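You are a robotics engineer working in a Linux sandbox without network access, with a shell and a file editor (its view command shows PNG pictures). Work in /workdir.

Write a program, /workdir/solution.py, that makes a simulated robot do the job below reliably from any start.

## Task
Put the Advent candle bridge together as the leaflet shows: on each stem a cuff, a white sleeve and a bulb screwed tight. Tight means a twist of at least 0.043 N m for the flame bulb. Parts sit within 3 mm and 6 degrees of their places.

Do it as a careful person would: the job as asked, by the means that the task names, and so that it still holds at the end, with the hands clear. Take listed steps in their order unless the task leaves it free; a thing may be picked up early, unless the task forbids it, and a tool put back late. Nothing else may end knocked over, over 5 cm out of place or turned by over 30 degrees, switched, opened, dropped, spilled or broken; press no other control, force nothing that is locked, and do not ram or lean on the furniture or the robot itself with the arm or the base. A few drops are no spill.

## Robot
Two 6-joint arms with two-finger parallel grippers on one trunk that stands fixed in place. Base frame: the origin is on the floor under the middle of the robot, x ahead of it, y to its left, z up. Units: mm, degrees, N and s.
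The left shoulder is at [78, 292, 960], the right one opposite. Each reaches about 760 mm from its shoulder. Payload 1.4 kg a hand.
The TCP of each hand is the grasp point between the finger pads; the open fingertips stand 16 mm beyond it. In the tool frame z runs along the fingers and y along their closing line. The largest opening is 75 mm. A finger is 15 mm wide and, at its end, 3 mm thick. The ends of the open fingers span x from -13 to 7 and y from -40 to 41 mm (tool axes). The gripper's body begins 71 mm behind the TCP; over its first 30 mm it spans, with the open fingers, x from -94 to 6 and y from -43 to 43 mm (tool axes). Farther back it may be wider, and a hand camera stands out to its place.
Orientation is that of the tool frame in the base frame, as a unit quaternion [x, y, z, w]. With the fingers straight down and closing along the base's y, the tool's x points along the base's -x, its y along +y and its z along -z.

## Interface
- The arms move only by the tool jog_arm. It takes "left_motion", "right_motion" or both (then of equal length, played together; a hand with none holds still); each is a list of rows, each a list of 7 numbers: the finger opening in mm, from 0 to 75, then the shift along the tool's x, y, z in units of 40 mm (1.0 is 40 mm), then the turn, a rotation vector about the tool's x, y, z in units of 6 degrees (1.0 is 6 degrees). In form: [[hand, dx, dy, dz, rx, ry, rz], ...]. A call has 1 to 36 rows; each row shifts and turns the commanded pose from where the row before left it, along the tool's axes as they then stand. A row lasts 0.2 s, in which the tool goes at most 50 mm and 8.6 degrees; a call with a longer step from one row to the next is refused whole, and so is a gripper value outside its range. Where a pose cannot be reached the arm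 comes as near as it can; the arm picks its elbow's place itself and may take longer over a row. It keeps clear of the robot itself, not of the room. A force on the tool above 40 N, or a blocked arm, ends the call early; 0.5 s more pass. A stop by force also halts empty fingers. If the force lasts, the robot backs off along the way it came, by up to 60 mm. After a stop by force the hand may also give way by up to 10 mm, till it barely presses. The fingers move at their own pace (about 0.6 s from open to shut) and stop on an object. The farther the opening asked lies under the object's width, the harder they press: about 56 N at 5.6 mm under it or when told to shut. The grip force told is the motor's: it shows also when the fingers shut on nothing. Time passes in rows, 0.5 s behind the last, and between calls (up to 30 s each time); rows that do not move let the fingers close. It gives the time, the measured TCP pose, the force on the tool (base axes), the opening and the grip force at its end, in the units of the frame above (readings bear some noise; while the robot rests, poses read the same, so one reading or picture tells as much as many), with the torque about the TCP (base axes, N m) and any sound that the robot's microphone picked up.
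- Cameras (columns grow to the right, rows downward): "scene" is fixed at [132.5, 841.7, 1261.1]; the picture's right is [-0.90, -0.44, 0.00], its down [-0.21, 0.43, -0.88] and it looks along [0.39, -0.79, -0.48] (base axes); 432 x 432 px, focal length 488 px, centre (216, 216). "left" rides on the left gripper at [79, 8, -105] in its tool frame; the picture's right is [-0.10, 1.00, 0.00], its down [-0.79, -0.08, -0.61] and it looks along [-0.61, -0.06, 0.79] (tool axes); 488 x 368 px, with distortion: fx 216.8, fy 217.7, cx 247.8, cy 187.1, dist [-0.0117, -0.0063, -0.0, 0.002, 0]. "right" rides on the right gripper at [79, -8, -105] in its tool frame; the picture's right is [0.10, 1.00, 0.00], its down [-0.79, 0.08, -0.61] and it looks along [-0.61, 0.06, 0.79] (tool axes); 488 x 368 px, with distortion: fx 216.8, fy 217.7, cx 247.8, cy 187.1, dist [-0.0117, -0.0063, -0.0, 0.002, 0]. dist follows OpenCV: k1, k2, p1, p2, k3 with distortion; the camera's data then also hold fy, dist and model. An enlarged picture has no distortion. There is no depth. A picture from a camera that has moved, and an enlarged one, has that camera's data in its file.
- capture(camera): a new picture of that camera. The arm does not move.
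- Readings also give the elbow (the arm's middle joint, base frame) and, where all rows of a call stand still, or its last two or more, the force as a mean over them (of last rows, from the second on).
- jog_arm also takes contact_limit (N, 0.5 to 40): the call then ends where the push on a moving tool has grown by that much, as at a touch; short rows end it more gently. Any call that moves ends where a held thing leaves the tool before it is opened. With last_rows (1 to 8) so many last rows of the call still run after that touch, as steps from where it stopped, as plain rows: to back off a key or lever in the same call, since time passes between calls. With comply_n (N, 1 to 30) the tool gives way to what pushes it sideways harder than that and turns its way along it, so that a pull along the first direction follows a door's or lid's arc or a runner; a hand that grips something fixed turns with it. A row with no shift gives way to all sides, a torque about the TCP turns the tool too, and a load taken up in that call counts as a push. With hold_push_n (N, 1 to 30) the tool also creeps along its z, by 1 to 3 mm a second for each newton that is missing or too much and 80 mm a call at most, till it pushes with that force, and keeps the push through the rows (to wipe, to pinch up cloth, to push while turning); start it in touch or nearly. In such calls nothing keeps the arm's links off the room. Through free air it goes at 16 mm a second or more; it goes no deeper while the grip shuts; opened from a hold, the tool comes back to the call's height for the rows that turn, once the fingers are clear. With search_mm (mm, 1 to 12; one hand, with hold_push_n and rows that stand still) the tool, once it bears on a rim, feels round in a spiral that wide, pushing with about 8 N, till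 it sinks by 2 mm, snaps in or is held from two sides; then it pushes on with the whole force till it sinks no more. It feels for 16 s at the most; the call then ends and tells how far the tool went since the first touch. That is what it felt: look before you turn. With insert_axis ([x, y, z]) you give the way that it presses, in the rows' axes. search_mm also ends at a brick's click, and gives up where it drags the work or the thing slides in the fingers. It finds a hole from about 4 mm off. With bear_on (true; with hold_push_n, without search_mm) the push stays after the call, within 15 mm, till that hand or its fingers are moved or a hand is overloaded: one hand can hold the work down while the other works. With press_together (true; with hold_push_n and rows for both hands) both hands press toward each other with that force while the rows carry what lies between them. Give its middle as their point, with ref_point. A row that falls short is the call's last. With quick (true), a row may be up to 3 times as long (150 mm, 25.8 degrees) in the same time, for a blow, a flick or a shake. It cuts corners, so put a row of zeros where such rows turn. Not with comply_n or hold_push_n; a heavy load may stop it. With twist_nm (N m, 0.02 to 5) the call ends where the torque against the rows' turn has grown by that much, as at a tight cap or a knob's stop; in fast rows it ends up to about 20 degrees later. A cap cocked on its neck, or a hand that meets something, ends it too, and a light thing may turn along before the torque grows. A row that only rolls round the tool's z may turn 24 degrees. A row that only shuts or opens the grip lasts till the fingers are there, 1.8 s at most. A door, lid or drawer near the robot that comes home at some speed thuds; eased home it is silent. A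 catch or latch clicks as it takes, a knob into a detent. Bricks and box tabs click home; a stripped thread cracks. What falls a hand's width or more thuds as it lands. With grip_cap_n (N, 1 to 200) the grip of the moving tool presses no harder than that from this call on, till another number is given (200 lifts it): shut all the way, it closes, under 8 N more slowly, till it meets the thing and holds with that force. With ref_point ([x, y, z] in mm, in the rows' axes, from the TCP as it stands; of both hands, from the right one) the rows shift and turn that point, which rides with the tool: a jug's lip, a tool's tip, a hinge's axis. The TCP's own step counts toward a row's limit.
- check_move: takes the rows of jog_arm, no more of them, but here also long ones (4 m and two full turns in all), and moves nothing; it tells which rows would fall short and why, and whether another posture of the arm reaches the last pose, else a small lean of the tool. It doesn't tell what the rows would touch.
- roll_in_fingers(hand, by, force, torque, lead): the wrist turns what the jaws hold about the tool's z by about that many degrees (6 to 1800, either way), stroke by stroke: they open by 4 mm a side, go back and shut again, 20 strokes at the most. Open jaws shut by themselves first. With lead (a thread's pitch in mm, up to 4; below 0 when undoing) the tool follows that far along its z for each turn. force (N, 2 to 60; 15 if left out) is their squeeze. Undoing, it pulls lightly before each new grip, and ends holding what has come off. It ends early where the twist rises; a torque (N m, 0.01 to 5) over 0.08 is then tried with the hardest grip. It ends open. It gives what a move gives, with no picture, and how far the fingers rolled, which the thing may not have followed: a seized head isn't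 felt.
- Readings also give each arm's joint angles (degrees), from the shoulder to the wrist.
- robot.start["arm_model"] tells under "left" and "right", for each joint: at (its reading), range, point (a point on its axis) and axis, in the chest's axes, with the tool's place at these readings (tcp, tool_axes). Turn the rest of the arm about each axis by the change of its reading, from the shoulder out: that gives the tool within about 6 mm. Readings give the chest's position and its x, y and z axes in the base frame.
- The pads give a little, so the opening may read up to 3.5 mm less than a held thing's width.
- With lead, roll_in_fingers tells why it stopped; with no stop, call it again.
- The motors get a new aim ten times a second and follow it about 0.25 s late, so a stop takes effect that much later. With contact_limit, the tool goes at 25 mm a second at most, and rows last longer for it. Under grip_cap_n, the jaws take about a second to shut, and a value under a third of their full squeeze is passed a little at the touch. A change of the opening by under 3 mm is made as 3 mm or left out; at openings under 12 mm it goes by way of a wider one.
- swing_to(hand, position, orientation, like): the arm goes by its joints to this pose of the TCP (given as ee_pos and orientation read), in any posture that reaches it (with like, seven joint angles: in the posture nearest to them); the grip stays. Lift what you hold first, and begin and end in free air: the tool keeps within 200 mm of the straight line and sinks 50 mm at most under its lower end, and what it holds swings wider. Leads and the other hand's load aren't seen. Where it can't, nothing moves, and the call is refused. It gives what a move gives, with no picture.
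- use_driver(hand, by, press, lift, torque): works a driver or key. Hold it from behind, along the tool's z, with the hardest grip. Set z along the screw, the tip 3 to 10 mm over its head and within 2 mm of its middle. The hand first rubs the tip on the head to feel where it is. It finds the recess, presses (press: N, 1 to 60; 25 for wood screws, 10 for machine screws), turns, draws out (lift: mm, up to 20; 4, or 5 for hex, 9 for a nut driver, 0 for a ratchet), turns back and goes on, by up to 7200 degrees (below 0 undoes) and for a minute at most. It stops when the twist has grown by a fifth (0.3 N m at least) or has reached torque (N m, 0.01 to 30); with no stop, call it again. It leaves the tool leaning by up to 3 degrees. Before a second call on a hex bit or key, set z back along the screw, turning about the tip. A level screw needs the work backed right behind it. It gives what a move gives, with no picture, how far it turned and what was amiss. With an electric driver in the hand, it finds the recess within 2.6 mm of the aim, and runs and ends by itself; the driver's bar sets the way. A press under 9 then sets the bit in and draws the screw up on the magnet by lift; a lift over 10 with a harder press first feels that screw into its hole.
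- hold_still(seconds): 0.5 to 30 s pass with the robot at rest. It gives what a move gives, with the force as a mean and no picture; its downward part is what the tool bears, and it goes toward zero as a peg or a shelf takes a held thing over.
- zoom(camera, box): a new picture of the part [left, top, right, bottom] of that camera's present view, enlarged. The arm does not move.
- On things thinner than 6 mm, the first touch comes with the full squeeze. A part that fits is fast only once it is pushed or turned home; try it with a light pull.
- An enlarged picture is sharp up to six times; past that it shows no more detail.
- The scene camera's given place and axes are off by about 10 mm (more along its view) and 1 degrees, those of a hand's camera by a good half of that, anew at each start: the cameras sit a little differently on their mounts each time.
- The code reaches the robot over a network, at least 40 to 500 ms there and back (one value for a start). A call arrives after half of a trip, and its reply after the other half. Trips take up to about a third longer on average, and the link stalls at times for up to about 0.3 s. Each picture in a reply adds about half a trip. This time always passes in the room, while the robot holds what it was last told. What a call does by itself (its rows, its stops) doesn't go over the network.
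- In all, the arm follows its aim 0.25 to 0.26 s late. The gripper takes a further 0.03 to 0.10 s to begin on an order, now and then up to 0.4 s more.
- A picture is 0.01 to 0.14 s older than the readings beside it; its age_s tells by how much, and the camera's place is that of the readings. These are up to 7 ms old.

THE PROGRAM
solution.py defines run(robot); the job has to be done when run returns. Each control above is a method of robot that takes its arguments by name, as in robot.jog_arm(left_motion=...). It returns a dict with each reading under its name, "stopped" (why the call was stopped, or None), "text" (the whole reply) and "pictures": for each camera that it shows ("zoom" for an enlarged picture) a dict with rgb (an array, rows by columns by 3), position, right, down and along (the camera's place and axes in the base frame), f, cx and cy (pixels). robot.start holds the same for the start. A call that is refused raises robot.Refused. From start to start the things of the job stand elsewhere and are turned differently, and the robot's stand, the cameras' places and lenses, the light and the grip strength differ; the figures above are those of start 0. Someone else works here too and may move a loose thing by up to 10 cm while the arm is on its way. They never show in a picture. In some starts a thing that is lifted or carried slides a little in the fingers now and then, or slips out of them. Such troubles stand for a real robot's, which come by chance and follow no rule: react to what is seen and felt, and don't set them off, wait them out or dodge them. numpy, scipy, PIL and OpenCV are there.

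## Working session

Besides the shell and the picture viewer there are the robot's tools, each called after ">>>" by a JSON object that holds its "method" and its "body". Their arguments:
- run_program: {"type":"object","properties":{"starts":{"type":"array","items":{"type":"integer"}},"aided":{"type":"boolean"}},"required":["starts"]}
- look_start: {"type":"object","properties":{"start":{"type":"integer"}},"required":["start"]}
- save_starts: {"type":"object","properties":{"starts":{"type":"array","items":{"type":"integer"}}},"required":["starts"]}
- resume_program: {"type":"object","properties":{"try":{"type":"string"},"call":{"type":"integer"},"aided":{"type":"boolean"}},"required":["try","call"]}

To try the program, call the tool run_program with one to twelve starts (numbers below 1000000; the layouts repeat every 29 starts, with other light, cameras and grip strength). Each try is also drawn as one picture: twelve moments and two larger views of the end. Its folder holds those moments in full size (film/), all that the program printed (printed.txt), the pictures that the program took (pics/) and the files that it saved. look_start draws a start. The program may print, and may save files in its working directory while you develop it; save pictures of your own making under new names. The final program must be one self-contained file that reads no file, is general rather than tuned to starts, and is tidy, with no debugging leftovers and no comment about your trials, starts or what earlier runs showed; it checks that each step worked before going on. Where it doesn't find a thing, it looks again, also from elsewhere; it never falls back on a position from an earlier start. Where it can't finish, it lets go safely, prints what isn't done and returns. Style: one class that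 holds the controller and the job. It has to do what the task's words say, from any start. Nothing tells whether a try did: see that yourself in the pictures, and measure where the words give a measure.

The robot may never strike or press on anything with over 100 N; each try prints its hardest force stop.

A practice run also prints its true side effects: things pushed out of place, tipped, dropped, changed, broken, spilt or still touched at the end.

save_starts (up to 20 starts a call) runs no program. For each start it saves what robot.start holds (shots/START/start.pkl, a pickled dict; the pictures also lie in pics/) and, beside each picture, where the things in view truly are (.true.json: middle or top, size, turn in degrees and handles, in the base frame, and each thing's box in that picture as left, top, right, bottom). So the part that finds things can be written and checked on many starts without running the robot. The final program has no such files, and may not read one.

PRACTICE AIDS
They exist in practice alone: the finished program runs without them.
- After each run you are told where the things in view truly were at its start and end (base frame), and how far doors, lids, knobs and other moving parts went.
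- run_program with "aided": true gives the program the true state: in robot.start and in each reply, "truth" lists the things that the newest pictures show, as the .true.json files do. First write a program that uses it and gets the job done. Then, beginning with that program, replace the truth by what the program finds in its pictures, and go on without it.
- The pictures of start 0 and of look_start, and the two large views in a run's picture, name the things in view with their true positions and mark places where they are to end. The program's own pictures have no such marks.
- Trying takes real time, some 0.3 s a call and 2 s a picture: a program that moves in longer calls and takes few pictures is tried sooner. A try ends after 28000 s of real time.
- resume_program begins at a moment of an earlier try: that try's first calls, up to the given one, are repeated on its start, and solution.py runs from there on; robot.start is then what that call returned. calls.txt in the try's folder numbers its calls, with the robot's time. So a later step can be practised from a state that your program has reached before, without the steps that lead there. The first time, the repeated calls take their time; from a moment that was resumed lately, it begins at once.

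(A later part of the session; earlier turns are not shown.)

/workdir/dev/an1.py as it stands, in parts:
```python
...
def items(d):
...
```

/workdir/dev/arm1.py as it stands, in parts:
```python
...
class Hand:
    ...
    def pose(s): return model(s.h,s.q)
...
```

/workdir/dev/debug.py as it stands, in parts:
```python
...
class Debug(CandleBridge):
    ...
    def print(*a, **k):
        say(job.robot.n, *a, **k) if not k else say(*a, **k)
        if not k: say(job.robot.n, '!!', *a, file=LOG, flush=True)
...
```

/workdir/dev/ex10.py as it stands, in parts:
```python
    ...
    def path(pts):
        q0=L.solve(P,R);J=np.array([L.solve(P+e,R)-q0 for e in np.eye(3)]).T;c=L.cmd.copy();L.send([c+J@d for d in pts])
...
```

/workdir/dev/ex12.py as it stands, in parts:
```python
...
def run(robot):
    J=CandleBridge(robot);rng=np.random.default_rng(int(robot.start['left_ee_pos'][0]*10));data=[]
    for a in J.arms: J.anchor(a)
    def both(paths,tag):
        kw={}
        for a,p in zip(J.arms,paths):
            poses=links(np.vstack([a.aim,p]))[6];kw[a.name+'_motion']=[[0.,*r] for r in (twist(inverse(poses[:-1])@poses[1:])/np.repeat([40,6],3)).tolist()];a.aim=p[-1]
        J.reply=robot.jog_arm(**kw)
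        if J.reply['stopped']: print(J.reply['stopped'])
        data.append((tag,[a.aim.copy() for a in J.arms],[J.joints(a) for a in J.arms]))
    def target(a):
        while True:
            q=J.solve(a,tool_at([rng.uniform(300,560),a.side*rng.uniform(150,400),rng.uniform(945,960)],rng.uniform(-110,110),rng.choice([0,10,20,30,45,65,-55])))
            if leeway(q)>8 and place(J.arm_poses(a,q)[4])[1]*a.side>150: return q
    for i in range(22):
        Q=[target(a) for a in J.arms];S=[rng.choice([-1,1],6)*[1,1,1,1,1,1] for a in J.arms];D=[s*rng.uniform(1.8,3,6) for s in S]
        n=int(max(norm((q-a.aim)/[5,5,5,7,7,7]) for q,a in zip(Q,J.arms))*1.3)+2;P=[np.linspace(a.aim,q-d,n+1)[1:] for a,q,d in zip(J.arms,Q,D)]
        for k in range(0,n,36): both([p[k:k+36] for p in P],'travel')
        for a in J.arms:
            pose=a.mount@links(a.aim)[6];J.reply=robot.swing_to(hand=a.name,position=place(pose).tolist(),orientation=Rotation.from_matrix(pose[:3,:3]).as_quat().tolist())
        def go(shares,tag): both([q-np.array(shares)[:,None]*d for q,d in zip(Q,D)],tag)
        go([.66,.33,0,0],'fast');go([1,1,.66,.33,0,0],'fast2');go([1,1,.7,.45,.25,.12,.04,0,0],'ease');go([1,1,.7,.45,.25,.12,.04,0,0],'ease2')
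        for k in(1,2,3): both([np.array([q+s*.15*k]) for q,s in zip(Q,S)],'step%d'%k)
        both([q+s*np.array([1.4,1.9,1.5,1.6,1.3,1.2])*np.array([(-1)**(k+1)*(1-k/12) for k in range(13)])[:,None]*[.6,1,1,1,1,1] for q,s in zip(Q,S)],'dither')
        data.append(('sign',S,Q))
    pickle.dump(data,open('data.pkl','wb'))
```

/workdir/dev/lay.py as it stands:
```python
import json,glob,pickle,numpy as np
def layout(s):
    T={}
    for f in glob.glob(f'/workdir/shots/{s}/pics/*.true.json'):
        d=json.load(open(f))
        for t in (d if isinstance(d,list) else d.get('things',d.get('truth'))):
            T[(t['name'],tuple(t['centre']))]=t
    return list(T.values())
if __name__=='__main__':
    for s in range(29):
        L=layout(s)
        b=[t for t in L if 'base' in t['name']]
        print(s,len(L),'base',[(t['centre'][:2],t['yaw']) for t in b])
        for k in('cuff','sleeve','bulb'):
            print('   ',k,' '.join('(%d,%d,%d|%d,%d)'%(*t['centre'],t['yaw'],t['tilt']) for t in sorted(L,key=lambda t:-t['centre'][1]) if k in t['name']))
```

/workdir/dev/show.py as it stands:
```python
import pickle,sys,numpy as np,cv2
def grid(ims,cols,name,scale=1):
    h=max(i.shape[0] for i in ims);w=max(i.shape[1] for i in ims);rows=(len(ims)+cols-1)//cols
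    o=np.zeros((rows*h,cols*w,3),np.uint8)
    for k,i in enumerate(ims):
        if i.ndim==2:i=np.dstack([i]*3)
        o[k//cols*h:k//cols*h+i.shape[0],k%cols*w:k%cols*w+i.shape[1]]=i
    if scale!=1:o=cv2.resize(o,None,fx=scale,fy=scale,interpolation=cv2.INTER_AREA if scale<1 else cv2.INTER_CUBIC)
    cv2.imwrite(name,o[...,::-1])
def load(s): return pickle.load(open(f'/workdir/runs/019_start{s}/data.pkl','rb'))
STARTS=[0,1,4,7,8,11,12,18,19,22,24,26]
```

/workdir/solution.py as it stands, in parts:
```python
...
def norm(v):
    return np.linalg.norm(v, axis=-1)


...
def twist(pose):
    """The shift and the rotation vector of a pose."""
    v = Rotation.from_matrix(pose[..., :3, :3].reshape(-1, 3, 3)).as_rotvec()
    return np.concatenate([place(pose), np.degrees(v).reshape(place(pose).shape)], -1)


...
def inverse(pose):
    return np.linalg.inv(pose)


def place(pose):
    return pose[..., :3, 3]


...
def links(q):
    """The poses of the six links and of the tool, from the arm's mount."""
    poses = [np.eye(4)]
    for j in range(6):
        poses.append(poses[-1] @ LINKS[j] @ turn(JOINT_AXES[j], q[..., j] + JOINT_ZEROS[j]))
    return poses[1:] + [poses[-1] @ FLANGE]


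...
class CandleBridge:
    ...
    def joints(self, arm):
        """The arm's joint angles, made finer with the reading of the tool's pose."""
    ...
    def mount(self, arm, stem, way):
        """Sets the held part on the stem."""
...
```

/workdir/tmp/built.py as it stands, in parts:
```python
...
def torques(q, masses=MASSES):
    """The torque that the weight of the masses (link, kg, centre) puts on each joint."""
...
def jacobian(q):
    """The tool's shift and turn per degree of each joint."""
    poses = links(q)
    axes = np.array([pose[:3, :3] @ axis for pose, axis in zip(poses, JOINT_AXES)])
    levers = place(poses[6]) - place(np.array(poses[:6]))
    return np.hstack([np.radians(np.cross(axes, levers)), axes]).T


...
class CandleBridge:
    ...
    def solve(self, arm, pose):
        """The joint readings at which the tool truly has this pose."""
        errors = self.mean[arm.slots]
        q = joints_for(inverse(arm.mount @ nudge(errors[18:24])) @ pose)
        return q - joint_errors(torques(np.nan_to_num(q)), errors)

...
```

>>> {"method": "run_program", "body": {"starts": [0,4,40]}}

```text
start 0: the program crashed; ended at 19 s after 13 calls; force stops 0; side effects: none; picture: runs/021_start0/film.png
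truly, at the start (base frame, mm): stepped candle base middle [470.0, 3.0, 817.0], turned 171.0 degrees; candle cuff middle [430.0, 439.0, 755.0], turned 78.0 degrees; candle sleeve middle [623.0, 431.0, 775.0], turned 33.0 degrees; candle cuff middle [560.0, 360.0, 755.0], turned 99.0 degrees; candle sleeve middle [407.0, 284.0, 783.0], turned -78.0 degrees; candle cuff middle [329.0, 262.0, 754.0], turned 114.0 degrees; candle sleeve middle [452.0, 322.0, 783.0], turned -46.0 degrees; candle cuff middle [543.0, -184.0, 755.0], turned -106.0 degrees; candle sleeve middle [329.0, -376.0, 775.0], turned -4.0 degrees; candle cuff middle [553.0, -379.0, 753.0], turned 7.0 degrees; candle sleeve middle [622.0, -249.0, 783.0], turned 76.0 degrees; flame bulb middle [509.0, 478.0, 748.0], turned 80.0 degrees; flame bulb middle [579.0, 240.0, 747.0], turned 93.0 degrees; flame bulb middle [306.0, 312.0, 748.0], turned -129.0 degrees; flame bulb middle [601.0, -145.0, 747.0], turned 126.0 degrees; flame bulb middle [415.0, -272.0, 755.0], turned 8.0 degrees
truly, at the end (base frame, mm): stepped candle base middle [470.0, 3.0, 817.0], turned 171.0 degrees; candle cuff middle [430.0, 439.0, 755.0], turned 78.0 degrees; candle sleeve middle [623.0, 431.0, 775.0], turned 33.0 degrees; candle cuff middle [560.0, 360.0, 755.0], turned 99.0 degrees; candle sleeve middle [407.0, 284.0, 783.0], turned -78.0 degrees; candle cuff middle [329.0, 262.0, 754.0], turned 114.0 degrees; candle sleeve middle [452.0, 322.0, 783.0], turned -46.0 degrees; candle cuff middle [543.0, -184.0, 755.0], turned -106.0 degrees; candle sleeve middle [329.0, -376.0, 775.0], turned -4.0 degrees; candle cuff middle [553.0, -379.0, 753.0], turned 7.0 degrees; candle sleeve middle [622.0, -249.0, 783.0],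 turned 76.0 degrees; flame bulb middle [509.0, 478.0, 748.0], turned 80.0 degrees; flame bulb middle [579.0, 240.0, 747.0], turned 93.0 degrees; flame bulb middle [306.0, 312.0, 748.0], turned -129.0 degrees; flame bulb middle [601.0, -145.0, 747.0], turned 126.0 degrees; flame bulb middle [415.0, -272.0, 755.0], turned 8.0 degrees
Traceback (most recent call last):
  File "solution.py", line 1589, in run
    both([q+s*np.array([1.4,1.9,1.5,1.6,1.3,1.2])*np.array([(-1)**(k+1)*(1-k/12) for k in range(13)])[:,None]*[.6,1,1,1,1,1] for q,s in zip(Q,S)],'dither')
    ~~~~^^^^^^^^^^^^^^^^^^^^^^^^^^^^^^^^^^^^^^^^^^^^^^^^^^^^^^^^^^^^^^^^^^^^^^^^^^^^^^^^^^^^^^^^^^^^^^^^^^^^^^^^^^^^^^^^^^^^^^^^^^^^^^^^^^^^^^^^^^^^^^^^^^^
  File "solution.py", line 1573, in both
    J.reply=robot.jog_arm(**kw)
            ~~~~~~~~~~~~~^^^^^^
Refused: row 2 steps farther than a row can; nothing moved

start 4: the program crashed; ended at 10 s after 7 calls; force stops 0; side effects: none; picture: runs/021_start4/film.png
truly, at the start (base frame, mm): stepped candle base middle [476.0, 66.0, 817.0], turned 131.0 degrees; candle cuff middle [415.0, 441.0, 755.0], turned 13.0 degrees; candle sleeve middle [583.0, 272.0, 783.0], turned -42.0 degrees; candle cuff middle [351.0, 435.0, 755.0], turned 96.0 degrees; candle sleeve middle [341.0, 296.0, 783.0], turned 131.0 degrees; candle cuff middle [405.0, 291.0, 755.0], turned -59.0 degrees; candle sleeve middle [639.0, 350.0, 766.0], turned 24.0 degrees; candle cuff middle [622.0, -315.0, 753.0], turned 73.0 degrees; candle sleeve middle [620.0, -171.0, 783.0], turned 55.0 degrees; candle cuff middle [427.0, -143.0, 755.0], turned -177.0 degrees; candle sleeve middle [433.0, -272.0, 783.0], turned -147.0 degrees; flame bulb middle [361.0,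 344.0, 755.0], turned -115.0 degrees; flame bulb middle [633.0, 457.0, 747.0], turned -124.0 degrees; flame bulb middle [474.0, 488.0, 750.0], turned 133.0 degrees; flame bulb middle [414.0, -357.0, 747.0], turned -73.0 degrees; flame bulb middle [453.0, -329.0, 755.0], turned -160.0 degrees
truly, at the end (base frame, mm): stepped candle base middle [476.0, 66.0, 817.0], turned 131.0 degrees; candle cuff middle [415.0, 441.0, 755.0], turned 13.0 degrees; candle sleeve middle [583.0, 272.0, 783.0], turned -42.0 degrees; candle cuff middle [351.0, 435.0, 755.0], turned 96.0 degrees; candle sleeve middle [341.0, 296.0, 783.0], turned 131.0 degrees; candle cuff middle [405.0, 291.0, 755.0], turned -59.0 degrees; candle sleeve middle [639.0, 350.0, 766.0], turned 24.0 degrees; candle cuff middle [622.0, -315.0, 753.0], turned 73.0 degrees; candle sleeve middle [620.0, -171.0, 783.0], turned 55.0 degrees; candle cuff middle [427.0, -143.0, 755.0], turned -177.0 degrees; candle sleeve middle [433.0, -272.0, 783.0], turned -147.0 degrees; flame bulb middle [361.0, 344.0, 755.0], turned -115.0 degrees; flame bulb middle [633.0, 457.0, 747.0], turned -124.0 degrees; flame bulb middle [474.0, 488.0, 750.0], turned 133.0 degrees; flame bulb middle [414.0, -357.0, 747.0], turned -73.0 degrees; flame bulb middle [453.0, -329.0, 755.0], turned -160.0 degrees
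Traceback (most recent call last):
  File "solution.py", line 1587, in run
    go([.66,.33,0,0],'fast');go([1,1,.66,.33,0,0],'fast2');go([1,1,.7,.45,.25,.12,.04,0,0],'ease');go([1,1,.7,.45,.25,.12,.04,0,0],'ease2')
                             ~~^^^^^^^^^^^^^^^^^^^^^^^^^^^
  File "solution.py", line 1586, in go
    def go(shares,tag): both([q-np.array(shares)[:,None]*d for q,d in zip(Q,D)],tag)
                        ~~~~^^^^^^^^^^^^^^^^^^^^^^^^^^^^^^^^^^^^^^^^^^^^^^^^^^^^^^^^
  File "solution.py", line 1573, in both
    J.reply=robot.jog_arm(**kw)
            ~~~~~~~~~~~~~^^^^^^
Refused: row 1 steps farther than a row can; nothing moved

start 40: the program crashed; ended at 22 s after 13 calls; force stops 0; side effects: none; picture: runs/021_start40/film.png
truly, at the start (base frame, mm): stepped candle base middle [447.0, 125.0, 817.0], turned -38.0 degrees; candle cuff middle [289.0, 529.0, 747.0], turned 19.0 degrees; candle sleeve middle [413.0, 428.0, 783.0], turned 18.0 degrees; candle cuff middle [267.0, 361.0, 751.0], turned -152.0 degrees; candle sleeve middle [482.0, 390.0, 783.0], turned 27.0 degrees; candle cuff middle [330.0, 319.0, 755.0], turned -86.0 degrees; candle sleeve middle [553.0, 400.0, 783.0], turned -67.0 degrees; candle cuff middle [536.0, -266.0, 755.0], turned -91.0 degrees; candle sleeve middle [468.0, -322.0, 783.0], turned -66.0 degrees; candle cuff middle [278.0, -310.0, 755.0], turned 104.0 degrees; candle sleeve middle [572.0, -140.0, 751.0], turned 108.0 degrees; flame bulb middle [381.0, 364.0, 755.0], turned 10.0 degrees; flame bulb middle [566.0, 505.0, 747.0], turned -159.0 degrees; flame bulb middle [351.0, 438.0, 755.0], turned 36.0 degrees; flame bulb middle [367.0, -101.0, 747.0], turned -106.0 degrees; flame bulb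 middle [541.0, -119.0, 748.0], turned -29.0 degrees
truly, at the end (base frame, mm): stepped candle base middle [447.0, 125.0, 817.0], turned -38.0 degrees; candle cuff middle [289.0, 529.0, 747.0], turned 19.0 degrees; candle sleeve middle [413.0, 428.0, 783.0], turned 18.0 degrees; candle cuff middle [267.0, 361.0, 751.0], turned -152.0 degrees; candle sleeve middle [482.0, 390.0, 783.0], turned 27.0 degrees; candle cuff middle [330.0, 319.0, 755.0], turned -86.0 degrees; candle sleeve middle [553.0, 400.0, 783.0], turned -67.0 degrees; candle cuff middle [536.0, -266.0, 755.0], turned -91.0 degrees; candle sleeve middle [468.0, -322.0, 783.0], turned -66.0 degrees; candle cuff middle [278.0, -310.0, 755.0], turned 104.0 degrees; candle sleeve middle [572.0, -140.0, 751.0], turned 108.0 degrees; flame bulb middle [381.0, 364.0, 755.0], turned 10.0 degrees; flame bulb middle [566.0, 505.0, 747.0], turned -159.0 degrees; flame bulb middle [351.0, 438.0, 755.0], turned 36.0 degrees; flame bulb middle [367.0, -101.0, 747.0], turned -106.0 degrees; flame bulb middle [541.0, -119.0, 748.0], turned -29.0 degrees
Traceback (most recent call last):
  File "solution.py", line 1589, in run
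    both([q+s*np.array([1.4,1.9,1.5,1.6,1.3,1.2])*np.array([(-1)**(k+1)*(1-k/12) for k in range(13)])[:,None]*[.6,1,1,1,1,1] for q,s in zip(Q,S)],'dither')
    ~~~~^^^^^^^^^^^^^^^^^^^^^^^^^^^^^^^^^^^^^^^^^^^^^^^^^^^^^^^^^^^^^^^^^^^^^^^^^^^^^^^^^^^^^^^^^^^^^^^^^^^^^^^^^^^^^^^^^^^^^^^^^^^^^^^^^^^^^^^^^^^^^^^^^^^
  File "solution.py", line 1573, in both
    J.reply=robot.jog_arm(**kw)
            ~~~~~~~~~~~~~^^^^^^
Refused: row 2 steps farther than a row can; nothing moved
```

```bash
cd /workdir; python - <<'E'
s=open('dev/ex12.py').read()
i=s.index("        kw={}");j=s.index("        data.append((tag")
s=s[:i]+'''        R=[[],[]]
        for qs in zip(*paths):
            st=[twist(inverse(links(a.aim)[6])@links(q)[6]) for a,q in zip(J.arms,qs)];n=int(max(max(norm(x[:3])/46,norm(x[3:])/8) for x in st))+1
            for a,q,r in zip(J.arms,qs,R):
                poses=links(np.linspace(a.aim,q,n+1))[6];r+=[[0.,*x] for x in (twist(inverse(poses[:-1])@poses[1:])/np.repeat([40,6],3)).tolist()];a.aim=q
        for k in range(0,len(R[0]),36): J.reply=robot.jog_arm(left_motion=R[0][k:k+36],right_motion=R[1][k:k+36])
        if J.reply['stopped']: print(J.reply['stopped'])
'''+s[j:]
s=s.replace("[1.4,1.9,1.5,1.6,1.3,1.2]","[1.,1.3,1.1,1.4,1.2,1.1]").replace("rng.uniform(1.8,3,6)","rng.uniform(1.8,2.6,6)*[.7,1.3,1,1,.9,.9]")
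open('dev/ex12.py','w').write(s)
E
cat src/*.py dev/ex12.py > solution.py
```

```text
(no output)
```

>>> {"method": "run_program", "body": {"starts": [0,4,40], "aided": true}}

```text
start 0: the program ran to its end; ended at 485 s after 245 calls; force stops 0; side effects: none; picture: runs/022_start0/film.png
truly, at the start (base frame, mm): stepped candle base middle [470.0, 3.0, 817.0], turned 171.0 degrees; candle cuff middle [430.0, 439.0, 755.0], turned 78.0 degrees; candle sleeve middle [623.0, 431.0, 775.0], turned 33.0 degrees; candle cuff middle [560.0, 360.0, 755.0], turned 99.0 degrees; candle sleeve middle [407.0, 284.0, 783.0], turned -78.0 degrees; candle cuff middle [329.0, 262.0, 754.0], turned 114.0 degrees; candle sleeve middle [452.0, 322.0, 783.0], turned -46.0 degrees; candle cuff middle [543.0, -184.0, 755.0], turned -106.0 degrees; candle sleeve middle [329.0, -376.0, 775.0], turned -4.0 degrees; candle cuff middle [553.0, -379.0, 753.0], turned 7.0 degrees; candle sleeve middle [622.0, -249.0, 783.0], turned 76.0 degrees; flame bulb middle [509.0, 478.0, 748.0], turned 80.0 degrees; flame bulb middle [579.0, 240.0, 747.0], turned 93.0 degrees; flame bulb middle [306.0, 312.0, 748.0], turned -129.0 degrees; flame bulb middle [601.0, -145.0, 747.0], turned 126.0 degrees; flame bulb middle [415.0, -272.0, 755.0], turned 8.0 degrees
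truly, at the end (base frame, mm): stepped candle base middle [470.0, 3.0, 817.0], turned 171.0 degrees; candle cuff middle [430.0, 439.0, 755.0], turned 78.0 degrees; candle sleeve middle [623.0, 431.0, 775.0], turned 33.0 degrees; candle cuff middle [560.0, 360.0, 755.0], turned 99.0 degrees; candle sleeve middle [407.0, 284.0, 783.0], turned -78.0 degrees; candle cuff middle [329.0, 262.0, 754.0], turned 114.0 degrees; candle sleeve middle [452.0, 322.0, 783.0], turned -46.0 degrees; candle cuff middle [543.0, -184.0, 755.0], turned -106.0 degrees; candle sleeve middle [329.0, -376.0, 775.0], turned -4.0 degrees; candle cuff middle [553.0, -379.0, 753.0], turned 7.0 degrees; candle sleeve middle [622.0, -249.0, 783.0], turned 76.0 degrees; flame bulb middle [509.0, 478.0, 748.0], turned 80.0 degrees; flame bulb middle [579.0, 240.0, 747.0], turned 93.0 degrees; flame bulb middle [306.0, 312.0, 748.0], turned -129.0 degrees; flame bulb middle [601.0, -145.0, 747.0], turned 126.0 degrees; flame bulb middle [415.0, -272.0, 755.0], turned 8.0 degrees

start 4: the program ran to its end; ended at 518 s after 245 calls; force stops 0; side effects: none; picture: runs/022_start4/film.png
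truly, at the start (base frame, mm): stepped candle base middle [476.0, 66.0, 817.0], turned 131.0 degrees; candle cuff middle [415.0, 441.0, 755.0], turned 13.0 degrees; candle sleeve middle [583.0, 272.0, 783.0], turned -42.0 degrees; candle cuff middle [351.0, 435.0, 755.0], turned 96.0 degrees; candle sleeve middle [341.0, 296.0, 783.0], turned 131.0 degrees; candle cuff middle [405.0, 291.0, 755.0], turned -59.0 degrees; candle sleeve middle [639.0, 350.0, 766.0], turned 24.0 degrees; candle cuff middle [622.0, -315.0, 753.0], turned 73.0 degrees; candle sleeve middle [620.0, -171.0, 783.0], turned 55.0 degrees; candle cuff middle [427.0, -143.0, 755.0], turned -177.0 degrees; candle sleeve middle [433.0, -272.0, 783.0], turned -147.0 degrees; flame bulb middle [361.0, 344.0, 755.0], turned -115.0 degrees; flame bulb middle [633.0, 457.0, 747.0], turned -124.0 degrees; flame bulb middle [474.0, 488.0, 750.0], turned 133.0 degrees; flame bulb middle [414.0, -357.0, 747.0], turned -73.0 degrees; flame bulb middle [453.0, -329.0, 755.0], turned -160.0 degrees
truly, at the end (base frame, mm): stepped candle base middle [476.0, 66.0, 817.0], turned 131.0 degrees; candle cuff middle [415.0, 441.0, 755.0], turned 13.0 degrees; candle sleeve middle [583.0, 272.0, 783.0], turned -42.0 degrees; candle cuff middle [351.0, 435.0, 755.0], turned 96.0 degrees; candle sleeve middle [341.0, 296.0, 783.0], turned 131.0 degrees; candle cuff middle [405.0, 291.0, 755.0], turned -59.0 degrees; candle sleeve middle [639.0, 350.0, 766.0], turned 24.0 degrees; candle cuff middle [622.0, -315.0, 753.0], turned 73.0 degrees; candle sleeve middle [620.0, -171.0, 783.0], turned 55.0 degrees; candle cuff middle [427.0, -143.0, 755.0], turned -177.0 degrees; candle sleeve middle [433.0, -272.0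, 783.0], turned -147.0 degrees; flame bulb middle [361.0, 344.0, 755.0], turned -115.0 degrees; flame bulb middle [633.0, 457.0, 747.0], turned -124.0 degrees; flame bulb middle [474.0, 488.0, 750.0], turned 133.0 degrees; flame bulb middle [414.0, -357.0, 747.0], turned -73.0 degrees; flame bulb middle [453.0, -329.0, 755.0], turned -160.0 degrees

start 40: the program ran to its end; ended at 533 s after 246 calls; force stops 0; side effects: none; picture: runs/022_start40/film.png
truly, at the start (base frame, mm): stepped candle base middle [447.0, 125.0, 817.0], turned -38.0 degrees; candle cuff middle [289.0, 529.0, 747.0], turned 19.0 degrees; candle sleeve middle [413.0, 428.0, 783.0], turned 18.0 degrees; candle cuff middle [267.0, 361.0, 751.0], turned -152.0 degrees; candle sleeve middle [482.0, 390.0, 783.0], turned 27.0 degrees; candle cuff middle [330.0, 319.0, 755.0], turned -86.0 degrees; candle sleeve middle [553.0, 400.0, 783.0], turned -67.0 degrees; candle cuff middle [536.0, -266.0, 755.0], turned -91.0 degrees; candle sleeve middle [468.0, -322.0, 783.0], turned -66.0 degrees; candle cuff middle [278.0, -310.0, 755.0], turned 104.0 degrees; candle sleeve middle [572.0, -140.0, 751.0], turned 108.0 degrees; flame bulb middle [381.0, 364.0, 755.0], turned 10.0 degrees; flame bulb middle [566.0, 505.0, 747.0], turned -159.0 degrees; flame bulb middle [351.0, 438.0, 755.0], turned 36.0 degrees; flame bulb middle [367.0, -101.0, 747.0], turned -106.0 degrees; flame bulb middle [541.0, -119.0, 748.0], turned -29.0 degrees
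truly, at the end (base frame, mm): stepped candle base middle [447.0, 125.0, 817.0], turned -38.0 degrees; candle cuff middle [289.0, 529.0, 747.0], turned 19.0 degrees; candle sleeve middle [413.0, 428.0, 783.0], turned 18.0 degrees; candle cuff middle [267.0, 361.0, 751.0], turned -152.0 degrees; candle sleeve middle [482.0, 390.0, 783.0], turned 27.0 degrees; candle cuff middle [330.0, 319.0, 755.0], turned -86.0 degrees; candle sleeve middle [553.0, 400.0, 783.0], turned -67.0 degrees; candle cuff middle [536.0, -266.0, 755.0], turned -91.0 degrees; candle sleeve middle [468.0, -322.0, 783.0], turned -66.0 degrees; candle cuff middle [278.0, -310.0, 755.0], turned 104.0 degrees; candle sleeve middle [572.0, -140.0, 751.0], turned 108.0 degrees; flame bulb middle [381.0, 364.0, 755.0], turned 10.0 degrees; flame bulb middle [566.0, 505.0, 747.0], turned -159.0 degrees; flame bulb middle [351.0, 438.0, 755.0], turned 36.0 degrees; flame bulb middle [367.0, -101.0, 747.0], turned -106.0 degrees; flame bulb middle [541.0, -119.0, 748.0], turned -29.0 degrees
```

```bash
cd /workdir; export OMP_NUM_THREADS=1; cat > dev/an6.py <<'E'
from off import *
np.set_printoptions(precision=2,suppress=True,linewidth=200,floatmode='fixed',sign=' ')
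R=[]
for s in(0,4,40):
    D=pickle.load(open(f'/workdir/runs/022_start{s}/data.pkl','rb'));cur={}
    for tag,a,q in D:
        if tag=='sign':
            for k in(0,1): R.append(dict(s=s,k=k,S=a[k],Q=q[k],tau=torques(q[k]),**{t:v[k] for t,v in cur.items()}))
        else: cur[tag]=np.array(a)-np.array(q)
g=lambda n:np.array([r[n] for r in R]);S=g('S');T=g('tau');grp=g('s')*2+g('k')
if __name__=='__main__':
  print('repeat fast',(g('fast')-g('fast2')).std(0),'ease',(g('ease')-g('ease2')).std(0),'mean band fast/ease',(g('fast2')*S).mean(0),(g('ease2')*S).mean(0))
  for t in('step1','step2','step3'): print(t,(g(t)*S).mean(0),((g(t)-g('ease2'))*S).std(0))
  for tag in('fast2','ease2','dither'):
    print(tag)
    for j in range(6):
        C=[];E=[]
        for u in np.unique(grp):
            m=grp==u;A=np.c_[S[m,j],S[m,j]*abs(T[m,j]),T[m,j],np.ones(m.sum())];y=g(tag)[m,j];c=np.linalg.solve(A.T@A+np.diag([0,.01,.01,0]),A.T@y);C.append(c);E+=list(y-A@c)
        A=np.c_[S[:,j],S[:,j]*abs(T[:,j]),T[:,j],0*S[:,j]+1];c=np.linalg.solve(A.T@A+np.diag([0,.01,.01,0]),A.T@g(tag)[:,j])
        print('  J%d'%(j+1),c,'sd',np.std(C,0),'res own %.2f common %.2f'%(np.std(E),np.std(g(tag)[:,j]-A@c)),'tau %.1f..%.1f'%(T[:,j].min(),T[:,j].max()))
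E
python dev/an6.py
```

```text
repeat fast [ 0.18  0.26  0.30  0.27  0.19  0.24] ease [ 0.13  0.21  0.29  0.25  0.19  0.21] mean band fast/ease [ 0.29  0.68  0.47  0.38  0.47  0.38] [ 0.26  0.69  0.40  0.39  0.48  0.38]
step1 [ 0.27  0.67  0.40  0.38  0.49  0.37] [ 0.10  0.17  0.17  0.18  0.16  0.16]
step2 [ 0.26  0.66  0.42  0.35  0.48  0.38] [ 0.13  0.21  0.21  0.24  0.18  0.18]
step3 [ 0.26  0.63  0.37  0.31  0.47  0.37] [ 0.14  0.21  0.23  0.25  0.20  0.22]
fast2
  J1 [ 0.29  0.00  0.00 -0.01] sd [ 0.03  0.00  0.00  0.03] res own 0.13 common 0.14 tau 0.0..0.0
  J2 [ 0.12  0.09 -0.01 -0.08] sd [ 0.09  0.02  0.03  0.23] res own 0.20 common 0.22 tau 0.9..11.3
  J3 [ 0.16  0.06 -0.01 -0.04] sd [ 0.48  0.09  0.22  1.12] res own 0.25 common 0.27 tau 3.7..6.0
  J4 [ 0.31  0.17 -0.05  0.03] sd [ 0.07  0.14  0.14  0.06] res own 0.21 common 0.24 tau -0.5..1.5
  J5 [ 0.41  0.39 -0.22 -0.01] sd [ 0.06  0.20  0.04  0.02] res own 0.13 common 0.14 tau -0.5..0.5
  J6 [ 0.38 -0.00  0.00  0.02] sd [ 0.03  0.00  0.00  0.02] res own 0.18 common 0.18 tau -0.0..0.0
ease2
  J1 [ 0.26  0.00  0.00  0.00] sd [ 0.05  0.00  0.00  0.02] res own 0.10 common 0.11 tau 0.0..0.0
  J2 [ 0.23  0.07 -0.01 -0.05] sd [ 0.15  0.02  0.03  0.20] res own 0.16 common 0.18 tau 0.9..11.3
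  J3 [-0.19  0.11  0.01 -0.15] sd [ 0.82  0.15  0.12  0.61] res own 0.22 common 0.25 tau 3.7..6.0
  J4 [ 0.36  0.07 -0.06  0.02] sd [ 0.06  0.12  0.08  0.04] res own 0.20 common 0.22 tau -0.5..1.5
  J5 [ 0.43  0.35 -0.23  0.02] sd [ 0.06  0.23  0.18  0.03] res own 0.12 common 0.13 tau -0.5..0.5
  J6 [ 0.37 -0.00 -0.00 -0.02] sd [ 0.05  0.00  0.00  0.05] res own 0.15 common 0.17 tau -0.0..0.0
dither
  J1 [-0.00  0.00  0.00 -0.01] sd [ 0.02  0.00  0.00  0.03] res own 0.10 common 0.11 tau 0.0..0.0
  J2 [-0.10  0.02 -0.01 -0.06] sd [ 0.14  0.02  0.02  0.10] res own 0.12 common 0.15 tau 0.9..11.3
  J3 [-0.21  0.04  0.00 -0.07] sd [ 0.90  0.17  0.23  1.19] res own 0.20 common 0.22 tau 3.7..6.0
  J4 [ 0.02 -0.08 -0.06 -0.02] sd [ 0.06  0.10  0.13  0.06] res own 0.18 common 0.20 tau -0.5..1.5
  J5 [-0.02  0.09 -0.22 -0.01] sd [ 0.03  0.18  0.07  0.01] res own 0.09 common 0.10 tau -0.5..0.5
  J6 [ 0.00 -0.00 -0.00 -0.00] sd [ 0.02  0.00  0.00  0.05] res own 0.14 common 0.15 tau -0.0..0.0
```

```bash
cd /workdir; export OMP_NUM_THREADS=1; cat > tmp/t.py <<'E'
import sys;sys.path.insert(0,'/workdir/dev')
from an6 import *
Jc=np.array([jacobian(q) for q in g('Q')])
for tag in('fast2','ease2','dither'):
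    res=np.zeros(S.shape)
    for j in range(6):
        A=np.c_[S[:,j],S[:,j]*abs(T[:,j]),T[:,j],0*S[:,j]+1];c=np.linalg.solve(A.T@A+np.diag([0,.01,.01,0]),A.T@g(tag)[:,j]);res[:,j]=g(tag)[:,j]-A@c
    e=np.einsum('nij,nj->ni',Jc,res);print(tag,'cart sd',e.std(0),'indep',np.sqrt(np.einsum('nij,j->ni',Jc**2,res.var(0)).mean(0)));print(np.corrcoef(res.T)[[0,1,2,4]])
for r in R[:5]+R[50:53]:
    print(r['S'],r['tau'][1:5])
    for j in(1,2,3): print('   J',j+1,np.array([r[t][j]*r['S'][j] for t in('fast','fast2','ease','ease2','step1','step2','step3','dither')]))
E
python tmp/t.py
```

```text
fast2 cart sd [ 0.84  0.76  1.08  0.14  0.21  0.14] indep [ 1.50  1.01  1.91  0.18  0.41  0.21]
[[ 1.00 -0.02 -0.13  0.12 -0.48 -0.52]
 [-0.02  1.00 -0.59  0.31  0.01 -0.04]
 [-0.13 -0.59  1.00 -0.67  0.04  0.05]
 [-0.48  0.01  0.04  0.04  1.00  0.28]]
ease2 cart sd [ 0.92  0.65  1.05  0.12  0.25  0.12] indep [ 1.38  0.85  1.68  0.16  0.37  0.19]
[[ 1.00 -0.10  0.07 -0.04 -0.47 -0.48]
 [-0.10  1.00 -0.49  0.39  0.11 -0.01]
 [ 0.07 -0.49  1.00 -0.54 -0.16  0.05]
 [-0.47  0.11 -0.16  0.01  1.00  0.17]]
dither cart sd [ 0.81  0.62  1.06  0.08  0.18  0.12] indep [ 1.24  0.78  1.44  0.13  0.33  0.17]
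[[ 1.00  0.03  0.01  0.07 -0.40 -0.47]
 [ 0.03  1.00 -0.38 -0.04 -0.07  0.07]
 [ 0.01 -0.38  1.00 -0.52  0.04 -0.08]
 [-0.40 -0.07  0.04  0.02  1.00  0.30]]
[-1  1  1  1 -1  1] [ 8.81  4.89  0.02 -0.15]
   J 2 [ 0.74  0.51  0.62  0.70  0.65  0.56  0.73 -0.03]
   J 3 [ 0.40  0.32 -0.06 -0.27 -0.12  0.02 -0.15  0.11]
   J 4 [ 0.39  0.21  0.27  0.29  0.45  0.28  0.45 -0.22]
[ 1 -1 -1  1  1  1] [ 8.44  5.77  1.00  0.17]
   J 2 [ 0.92  1.13  1.06  1.10  1.09  0.97  0.94  0.24]
   J 3 [ 0.46  0.39  0.81  0.49  0.62  0.62  0.64  0.01]
   J 4 [ 0.03 -0.00  0.54  0.11  0.28  0.36  0.43 -0.24]
[-1  1 -1  1 -1 -1] [ 8.13  5.10  0.46  0.48]
   J 2 [ 0.91  0.81  0.60  0.95  0.75  0.81  0.65  0.22]
   J 3 [ 1.04  0.96  0.35  1.24  0.96  0.69  0.89  0.16]
   J 4 [ 0.89  1.02 -0.19  0.77  0.56  0.30  0.44 -0.48]
[-1 -1  1 -1  1 -1] [ 8.39  5.00  0.13  0.15]
   J 2 [ 1.08  0.83  1.02  0.90  0.86  1.01  0.75  0.40]
   J 3 [ 0.75  0.32  0.54  0.61  0.54  0.71  0.32  0.41]
   J 4 [ 0.59  0.18  0.53  0.62  0.37  0.62  0.41  0.11]
[-1  1  1  1 -1 -1] [ 2.40  5.62  0.77 -0.05]
   J 2 [ 0.14  0.58  0.38  0.47  0.31  0.25  0.15  0.06]
   J 3 [ 0.47  0.30  0.31  0.22  0.33  0.26  0.36  0.08]
   J 4 [ 0.35  0.37  0.52  0.53  0.54  0.51  0.46 -0.22]
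[ 1 -1  1  1 -1 -1] [ 8.63  4.88  0.01 -0.05]
   J 2 [ 1.18  0.71  0.99  0.85  0.95  0.85  0.74  0.31]
   J 3 [ 0.47 -0.18  0.30  0.46  0.59  0.36  0.16  0.00]
   J 4 [ 0.25  0.26  0.72  0.06  0.22  0.42  0.48 -0.02]
[ 1  1  1  1 -1 -1] [ 6.05  4.68 -0.16  0.25]
   J 2 [ 0.67  0.71  0.81  0.80  0.81  0.65  0.46 -0.09]
   J 3 [ 0.22  0.25  0.05  0.11 -0.15 -0.01  0.02  0.09]
   J 4 [ 0.31  0.28  0.49  0.48  0.64  0.57  0.45  0.14]
[ 1  1 -1 -1 -1  1] [ 4.28  5.56  0.76  0.06]
   J 2 [ 0.37  0.34  0.50  0.24  0.09  0.18  0.25  0.00]
   J 3 [ 0.51  0.48  0.58  0.63  0.48  0.54  0.67  0.16]
   J 4 [ 0.65  0.78  0.50  0.56  0.58  0.05  0.19 -0.15]
```

```bash
cd /workdir; python - <<'E'
s=open('dev/ex12.py').read()
i=s.index("    for i in range(22):")
s=s[:i]+'''    def band(q): return np.array([.27,.2,.15,.34,.42,.37])+[0,.075,.055,.1,.36,0]*abs(torques(q))
    def bias(q): return np.array([0,-.06,-.05,0,0,0])+[0,-.01,0,-.06,-.22,0]*torques(q)
    def swing(A,tag):
        for a,q in zip(J.arms,A):
            a.aim=q;pose=a.mount@links(a.aim)[6];J.reply=robot.swing_to(hand=a.name,position=place(pose).tolist(),orientation=Rotation.from_matrix(pose[:3,:3]).as_quat().tolist())
        data.append((tag,[a.aim.copy() for a in J.arms],[J.joints(a) for a in J.arms]))
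    now=lambda:[J.joints(a) for a in J.arms]
    for i in range(4):
        Q=[target(a) for a in J.arms]
        n=int(max(norm((q-a.aim)/[5,5,5,7,7,7]) for q,a in zip(Q,J.arms))*1.3)+2;both([np.linspace(a.aim,q,n+1)[1:] for a,q in zip(J.arms,Q)],'travel')
        for k in range(3): both([a.aim[None] for a in J.arms],'still')
        both([np.tile(a.aim,(8,1)) for a in J.arms],'still8')
        swing([q+bias(q) for q in now()],'centre')
        both([np.tile(a.aim,(8,1)) for a in J.arms],'cstill8')
        for d in(1,-1,1,-1): both([q+bias(q)+np.eye(6)[1]*d*(band(q)+np.array([.4,.8,1.2,1.2])[:,None]) for q in now()],'plunge')
        for j in range(5):
            for d in(.25,-.25,.25):
                both([np.array([q+bias(q)+np.eye(6)[j]*(np.sign(d)*band(q)+d)]) for q in now()],('nudge',j,d))
        for j in(0,2,3,4):
            d=-.25;swing([q+bias(q)+np.eye(6)[j]*(np.sign(d)*band(q)+d) for q in now()],('swing',j,d))
    pickle.dump(data,open('data.pkl','wb'))
'''
open('dev/ex13.py','w').write(s)
E
cat src/*.py dev/ex13.py > solution.py
```

```text
(no output)
```

>>> {"method": "run_program", "body": {"starts": [4], "aided": true}}

```text
start 4: the program ran to its end; ended at 182 s after 142 calls; force stops 0; side effects: none; picture: runs/023_start4/film.png
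truly, at the start (base frame, mm): stepped candle base middle [476.0, 66.0, 817.0], turned 131.0 degrees; candle cuff middle [415.0, 441.0, 755.0], turned 13.0 degrees; candle sleeve middle [583.0, 272.0, 783.0], turned -42.0 degrees; candle cuff middle [351.0, 435.0, 755.0], turned 96.0 degrees; candle sleeve middle [341.0, 296.0, 783.0], turned 131.0 degrees; candle cuff middle [405.0, 291.0, 755.0], turned -59.0 degrees; candle sleeve middle [639.0, 350.0, 766.0], turned 24.0 degrees; candle cuff middle [622.0, -315.0, 753.0], turned 73.0 degrees; candle sleeve middle [620.0, -171.0, 783.0], turned 55.0 degrees; candle cuff middle [427.0, -143.0, 755.0], turned -177.0 degrees; candle sleeve middle [433.0, -272.0, 783.0], turned -147.0 degrees; flame bulb middle [361.0, 344.0, 755.0], turned -115.0 degrees; flame bulb middle [633.0, 457.0, 747.0], turned -124.0 degrees; flame bulb middle [474.0, 488.0, 750.0], turned 133.0 degrees; flame bulb middle [414.0, -357.0, 747.0], turned -73.0 degrees; flame bulb middle [453.0, -329.0, 755.0], turned -160.0 degrees
truly, at the end (base frame, mm): stepped candle base middle [476.0, 66.0, 817.0], turned 131.0 degrees; candle cuff middle [415.0, 441.0, 755.0], turned 13.0 degrees; candle sleeve middle [583.0, 272.0, 783.0], turned -42.0 degrees; candle cuff middle [351.0, 435.0, 755.0], turned 96.0 degrees; candle sleeve middle [341.0, 296.0, 783.0], turned 131.0 degrees; candle cuff middle [405.0, 291.0, 755.0], turned -59.0 degrees; candle sleeve middle [639.0, 350.0, 766.0], turned 24.0 degrees; candle cuff middle [622.0, -315.0, 753.0], turned 73.0 degrees; candle sleeve middle [620.0, -171.0, 783.0], turned 55.0 degrees; candle cuff middle [427.0, -143.0, 755.0], turned -177.0 degrees; candle sleeve middle [433.0, -272.0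, 783.0], turned -147.0 degrees; flame bulb middle [361.0, 344.0, 755.0], turned -115.0 degrees; flame bulb middle [633.0, 457.0, 747.0], turned -124.0 degrees; flame bulb middle [474.0, 488.0, 750.0], turned 133.0 degrees; flame bulb middle [414.0, -357.0, 747.0], turned -73.0 degrees; second candle board middle [479.0, -238.0, 752.0], turned -94.0 degrees
```

```bash
cd /workdir; export OMP_NUM_THREADS=1; cat > tmp/t.py <<'E'
import sys;sys.path.insert(0,'/workdir/dev')
from off import *
np.set_printoptions(precision=2,suppress=True,linewidth=200,floatmode='fixed',sign=' ')
D=pickle.load(open('/workdir/runs/023_start4/data.pkl','rb'));G={}
for (t0,a0,q0),(t,a,q) in zip(D,D[1:]):
    for k in(0,1): G.setdefault(t if isinstance(t,str) else t[:2],[]).append((q[k]-q0[k],np.sign(t[2]) if not isinstance(t,str) else 1))
for t,v in G.items():
    d=np.array([x[0] for x in v]);sg=np.array([x[1] for x in v])
    print(t,'rms',np.sqrt((d**2).mean(0)),'' if isinstance(t,str) else ' '.join('%.2f'%x for x in d[:,t[1]]*sg))
E
python tmp/t.py
```

```text
still rms [ 0.01  0.02  0.01  0.03  0.01  0.03] 
still8 rms [ 0.00  0.00  0.00  0.00  0.00  0.00] 
centre rms [ 0.09  0.04  0.08  0.09  0.05  0.07] 
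cstill8 rms [ 0.04  0.01  0.01  0.01  0.01  0.01] 
plunge rms [ 0.08  1.21  0.14  0.15  0.05  0.06] 
('nudge', 0) rms [ 0.33  0.05  0.06  0.14  0.04  0.08] 0.34 0.47 0.36 0.29 0.26 0.28 0.33 0.30 0.39 0.35 0.26 0.33 0.27 0.26 0.27 0.38 0.31 0.37 0.47 0.22 0.32 0.27 0.29 0.38
('nudge', 1) rms [ 0.12  0.25  0.10  0.21  0.06  0.11] 0.37 0.27 0.20 0.10 0.01 0.05 0.01 0.19 0.72 0.24 0.09 0.05 0.37 0.17 0.09 0.17 0.15 0.11 0.19 0.48 0.34 0.03 0.05 0.13
('nudge', 2) rms [ 0.10  0.05  0.28  0.15  0.06  0.07] 0.59 0.54 -0.01 0.23 0.42 0.26 0.14 0.04 -0.02 -0.09 0.16 0.61 0.03 0.25 -0.05 0.24 0.34 0.07 -0.03 0.42 0.29 0.14 0.08 0.03
('nudge', 3) rms [ 0.06  0.05  0.04  0.38  0.05  0.05] 0.23 0.13 0.20 0.31 0.46 0.49 0.06 0.07 0.16 0.38 0.39 0.22 0.01 0.34 0.38 -0.02 0.71 0.78 0.41 0.63 0.15 0.55 0.27 0.19
('nudge', 4) rms [ 0.07  0.05  0.06  0.12  0.33  0.08] 0.24 0.44 0.31 0.28 0.22 0.31 0.09 0.13 0.33 0.39 0.25 0.32 0.29 0.34 0.28 0.16 0.46 0.49 0.31 0.27 0.49 0.38 0.49 0.27
('swing', 0) rms [ 0.25  0.03  0.03  0.15  0.08  0.09] 0.21 0.32 0.19 0.27 0.26 0.16 0.24 0.29
('swing', 2) rms [ 0.08  0.04  0.30  0.09  0.04  0.03] 0.62 0.24 0.34 0.06 0.29 0.22 0.09 0.15
('swing', 3) rms [ 0.05  0.02  0.03  0.16  0.02  0.03] 0.14 0.13 0.05 0.12 0.03 0.24 0.10 0.29
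('swing', 4) rms [ 0.05  0.05  0.05  0.08  0.28  0.04] 0.31 0.11 0.22 0.38 0.31 0.11 0.32 0.30
travel rms [ 18.16  21.17  27.73  47.93  34.54  72.76] 
```

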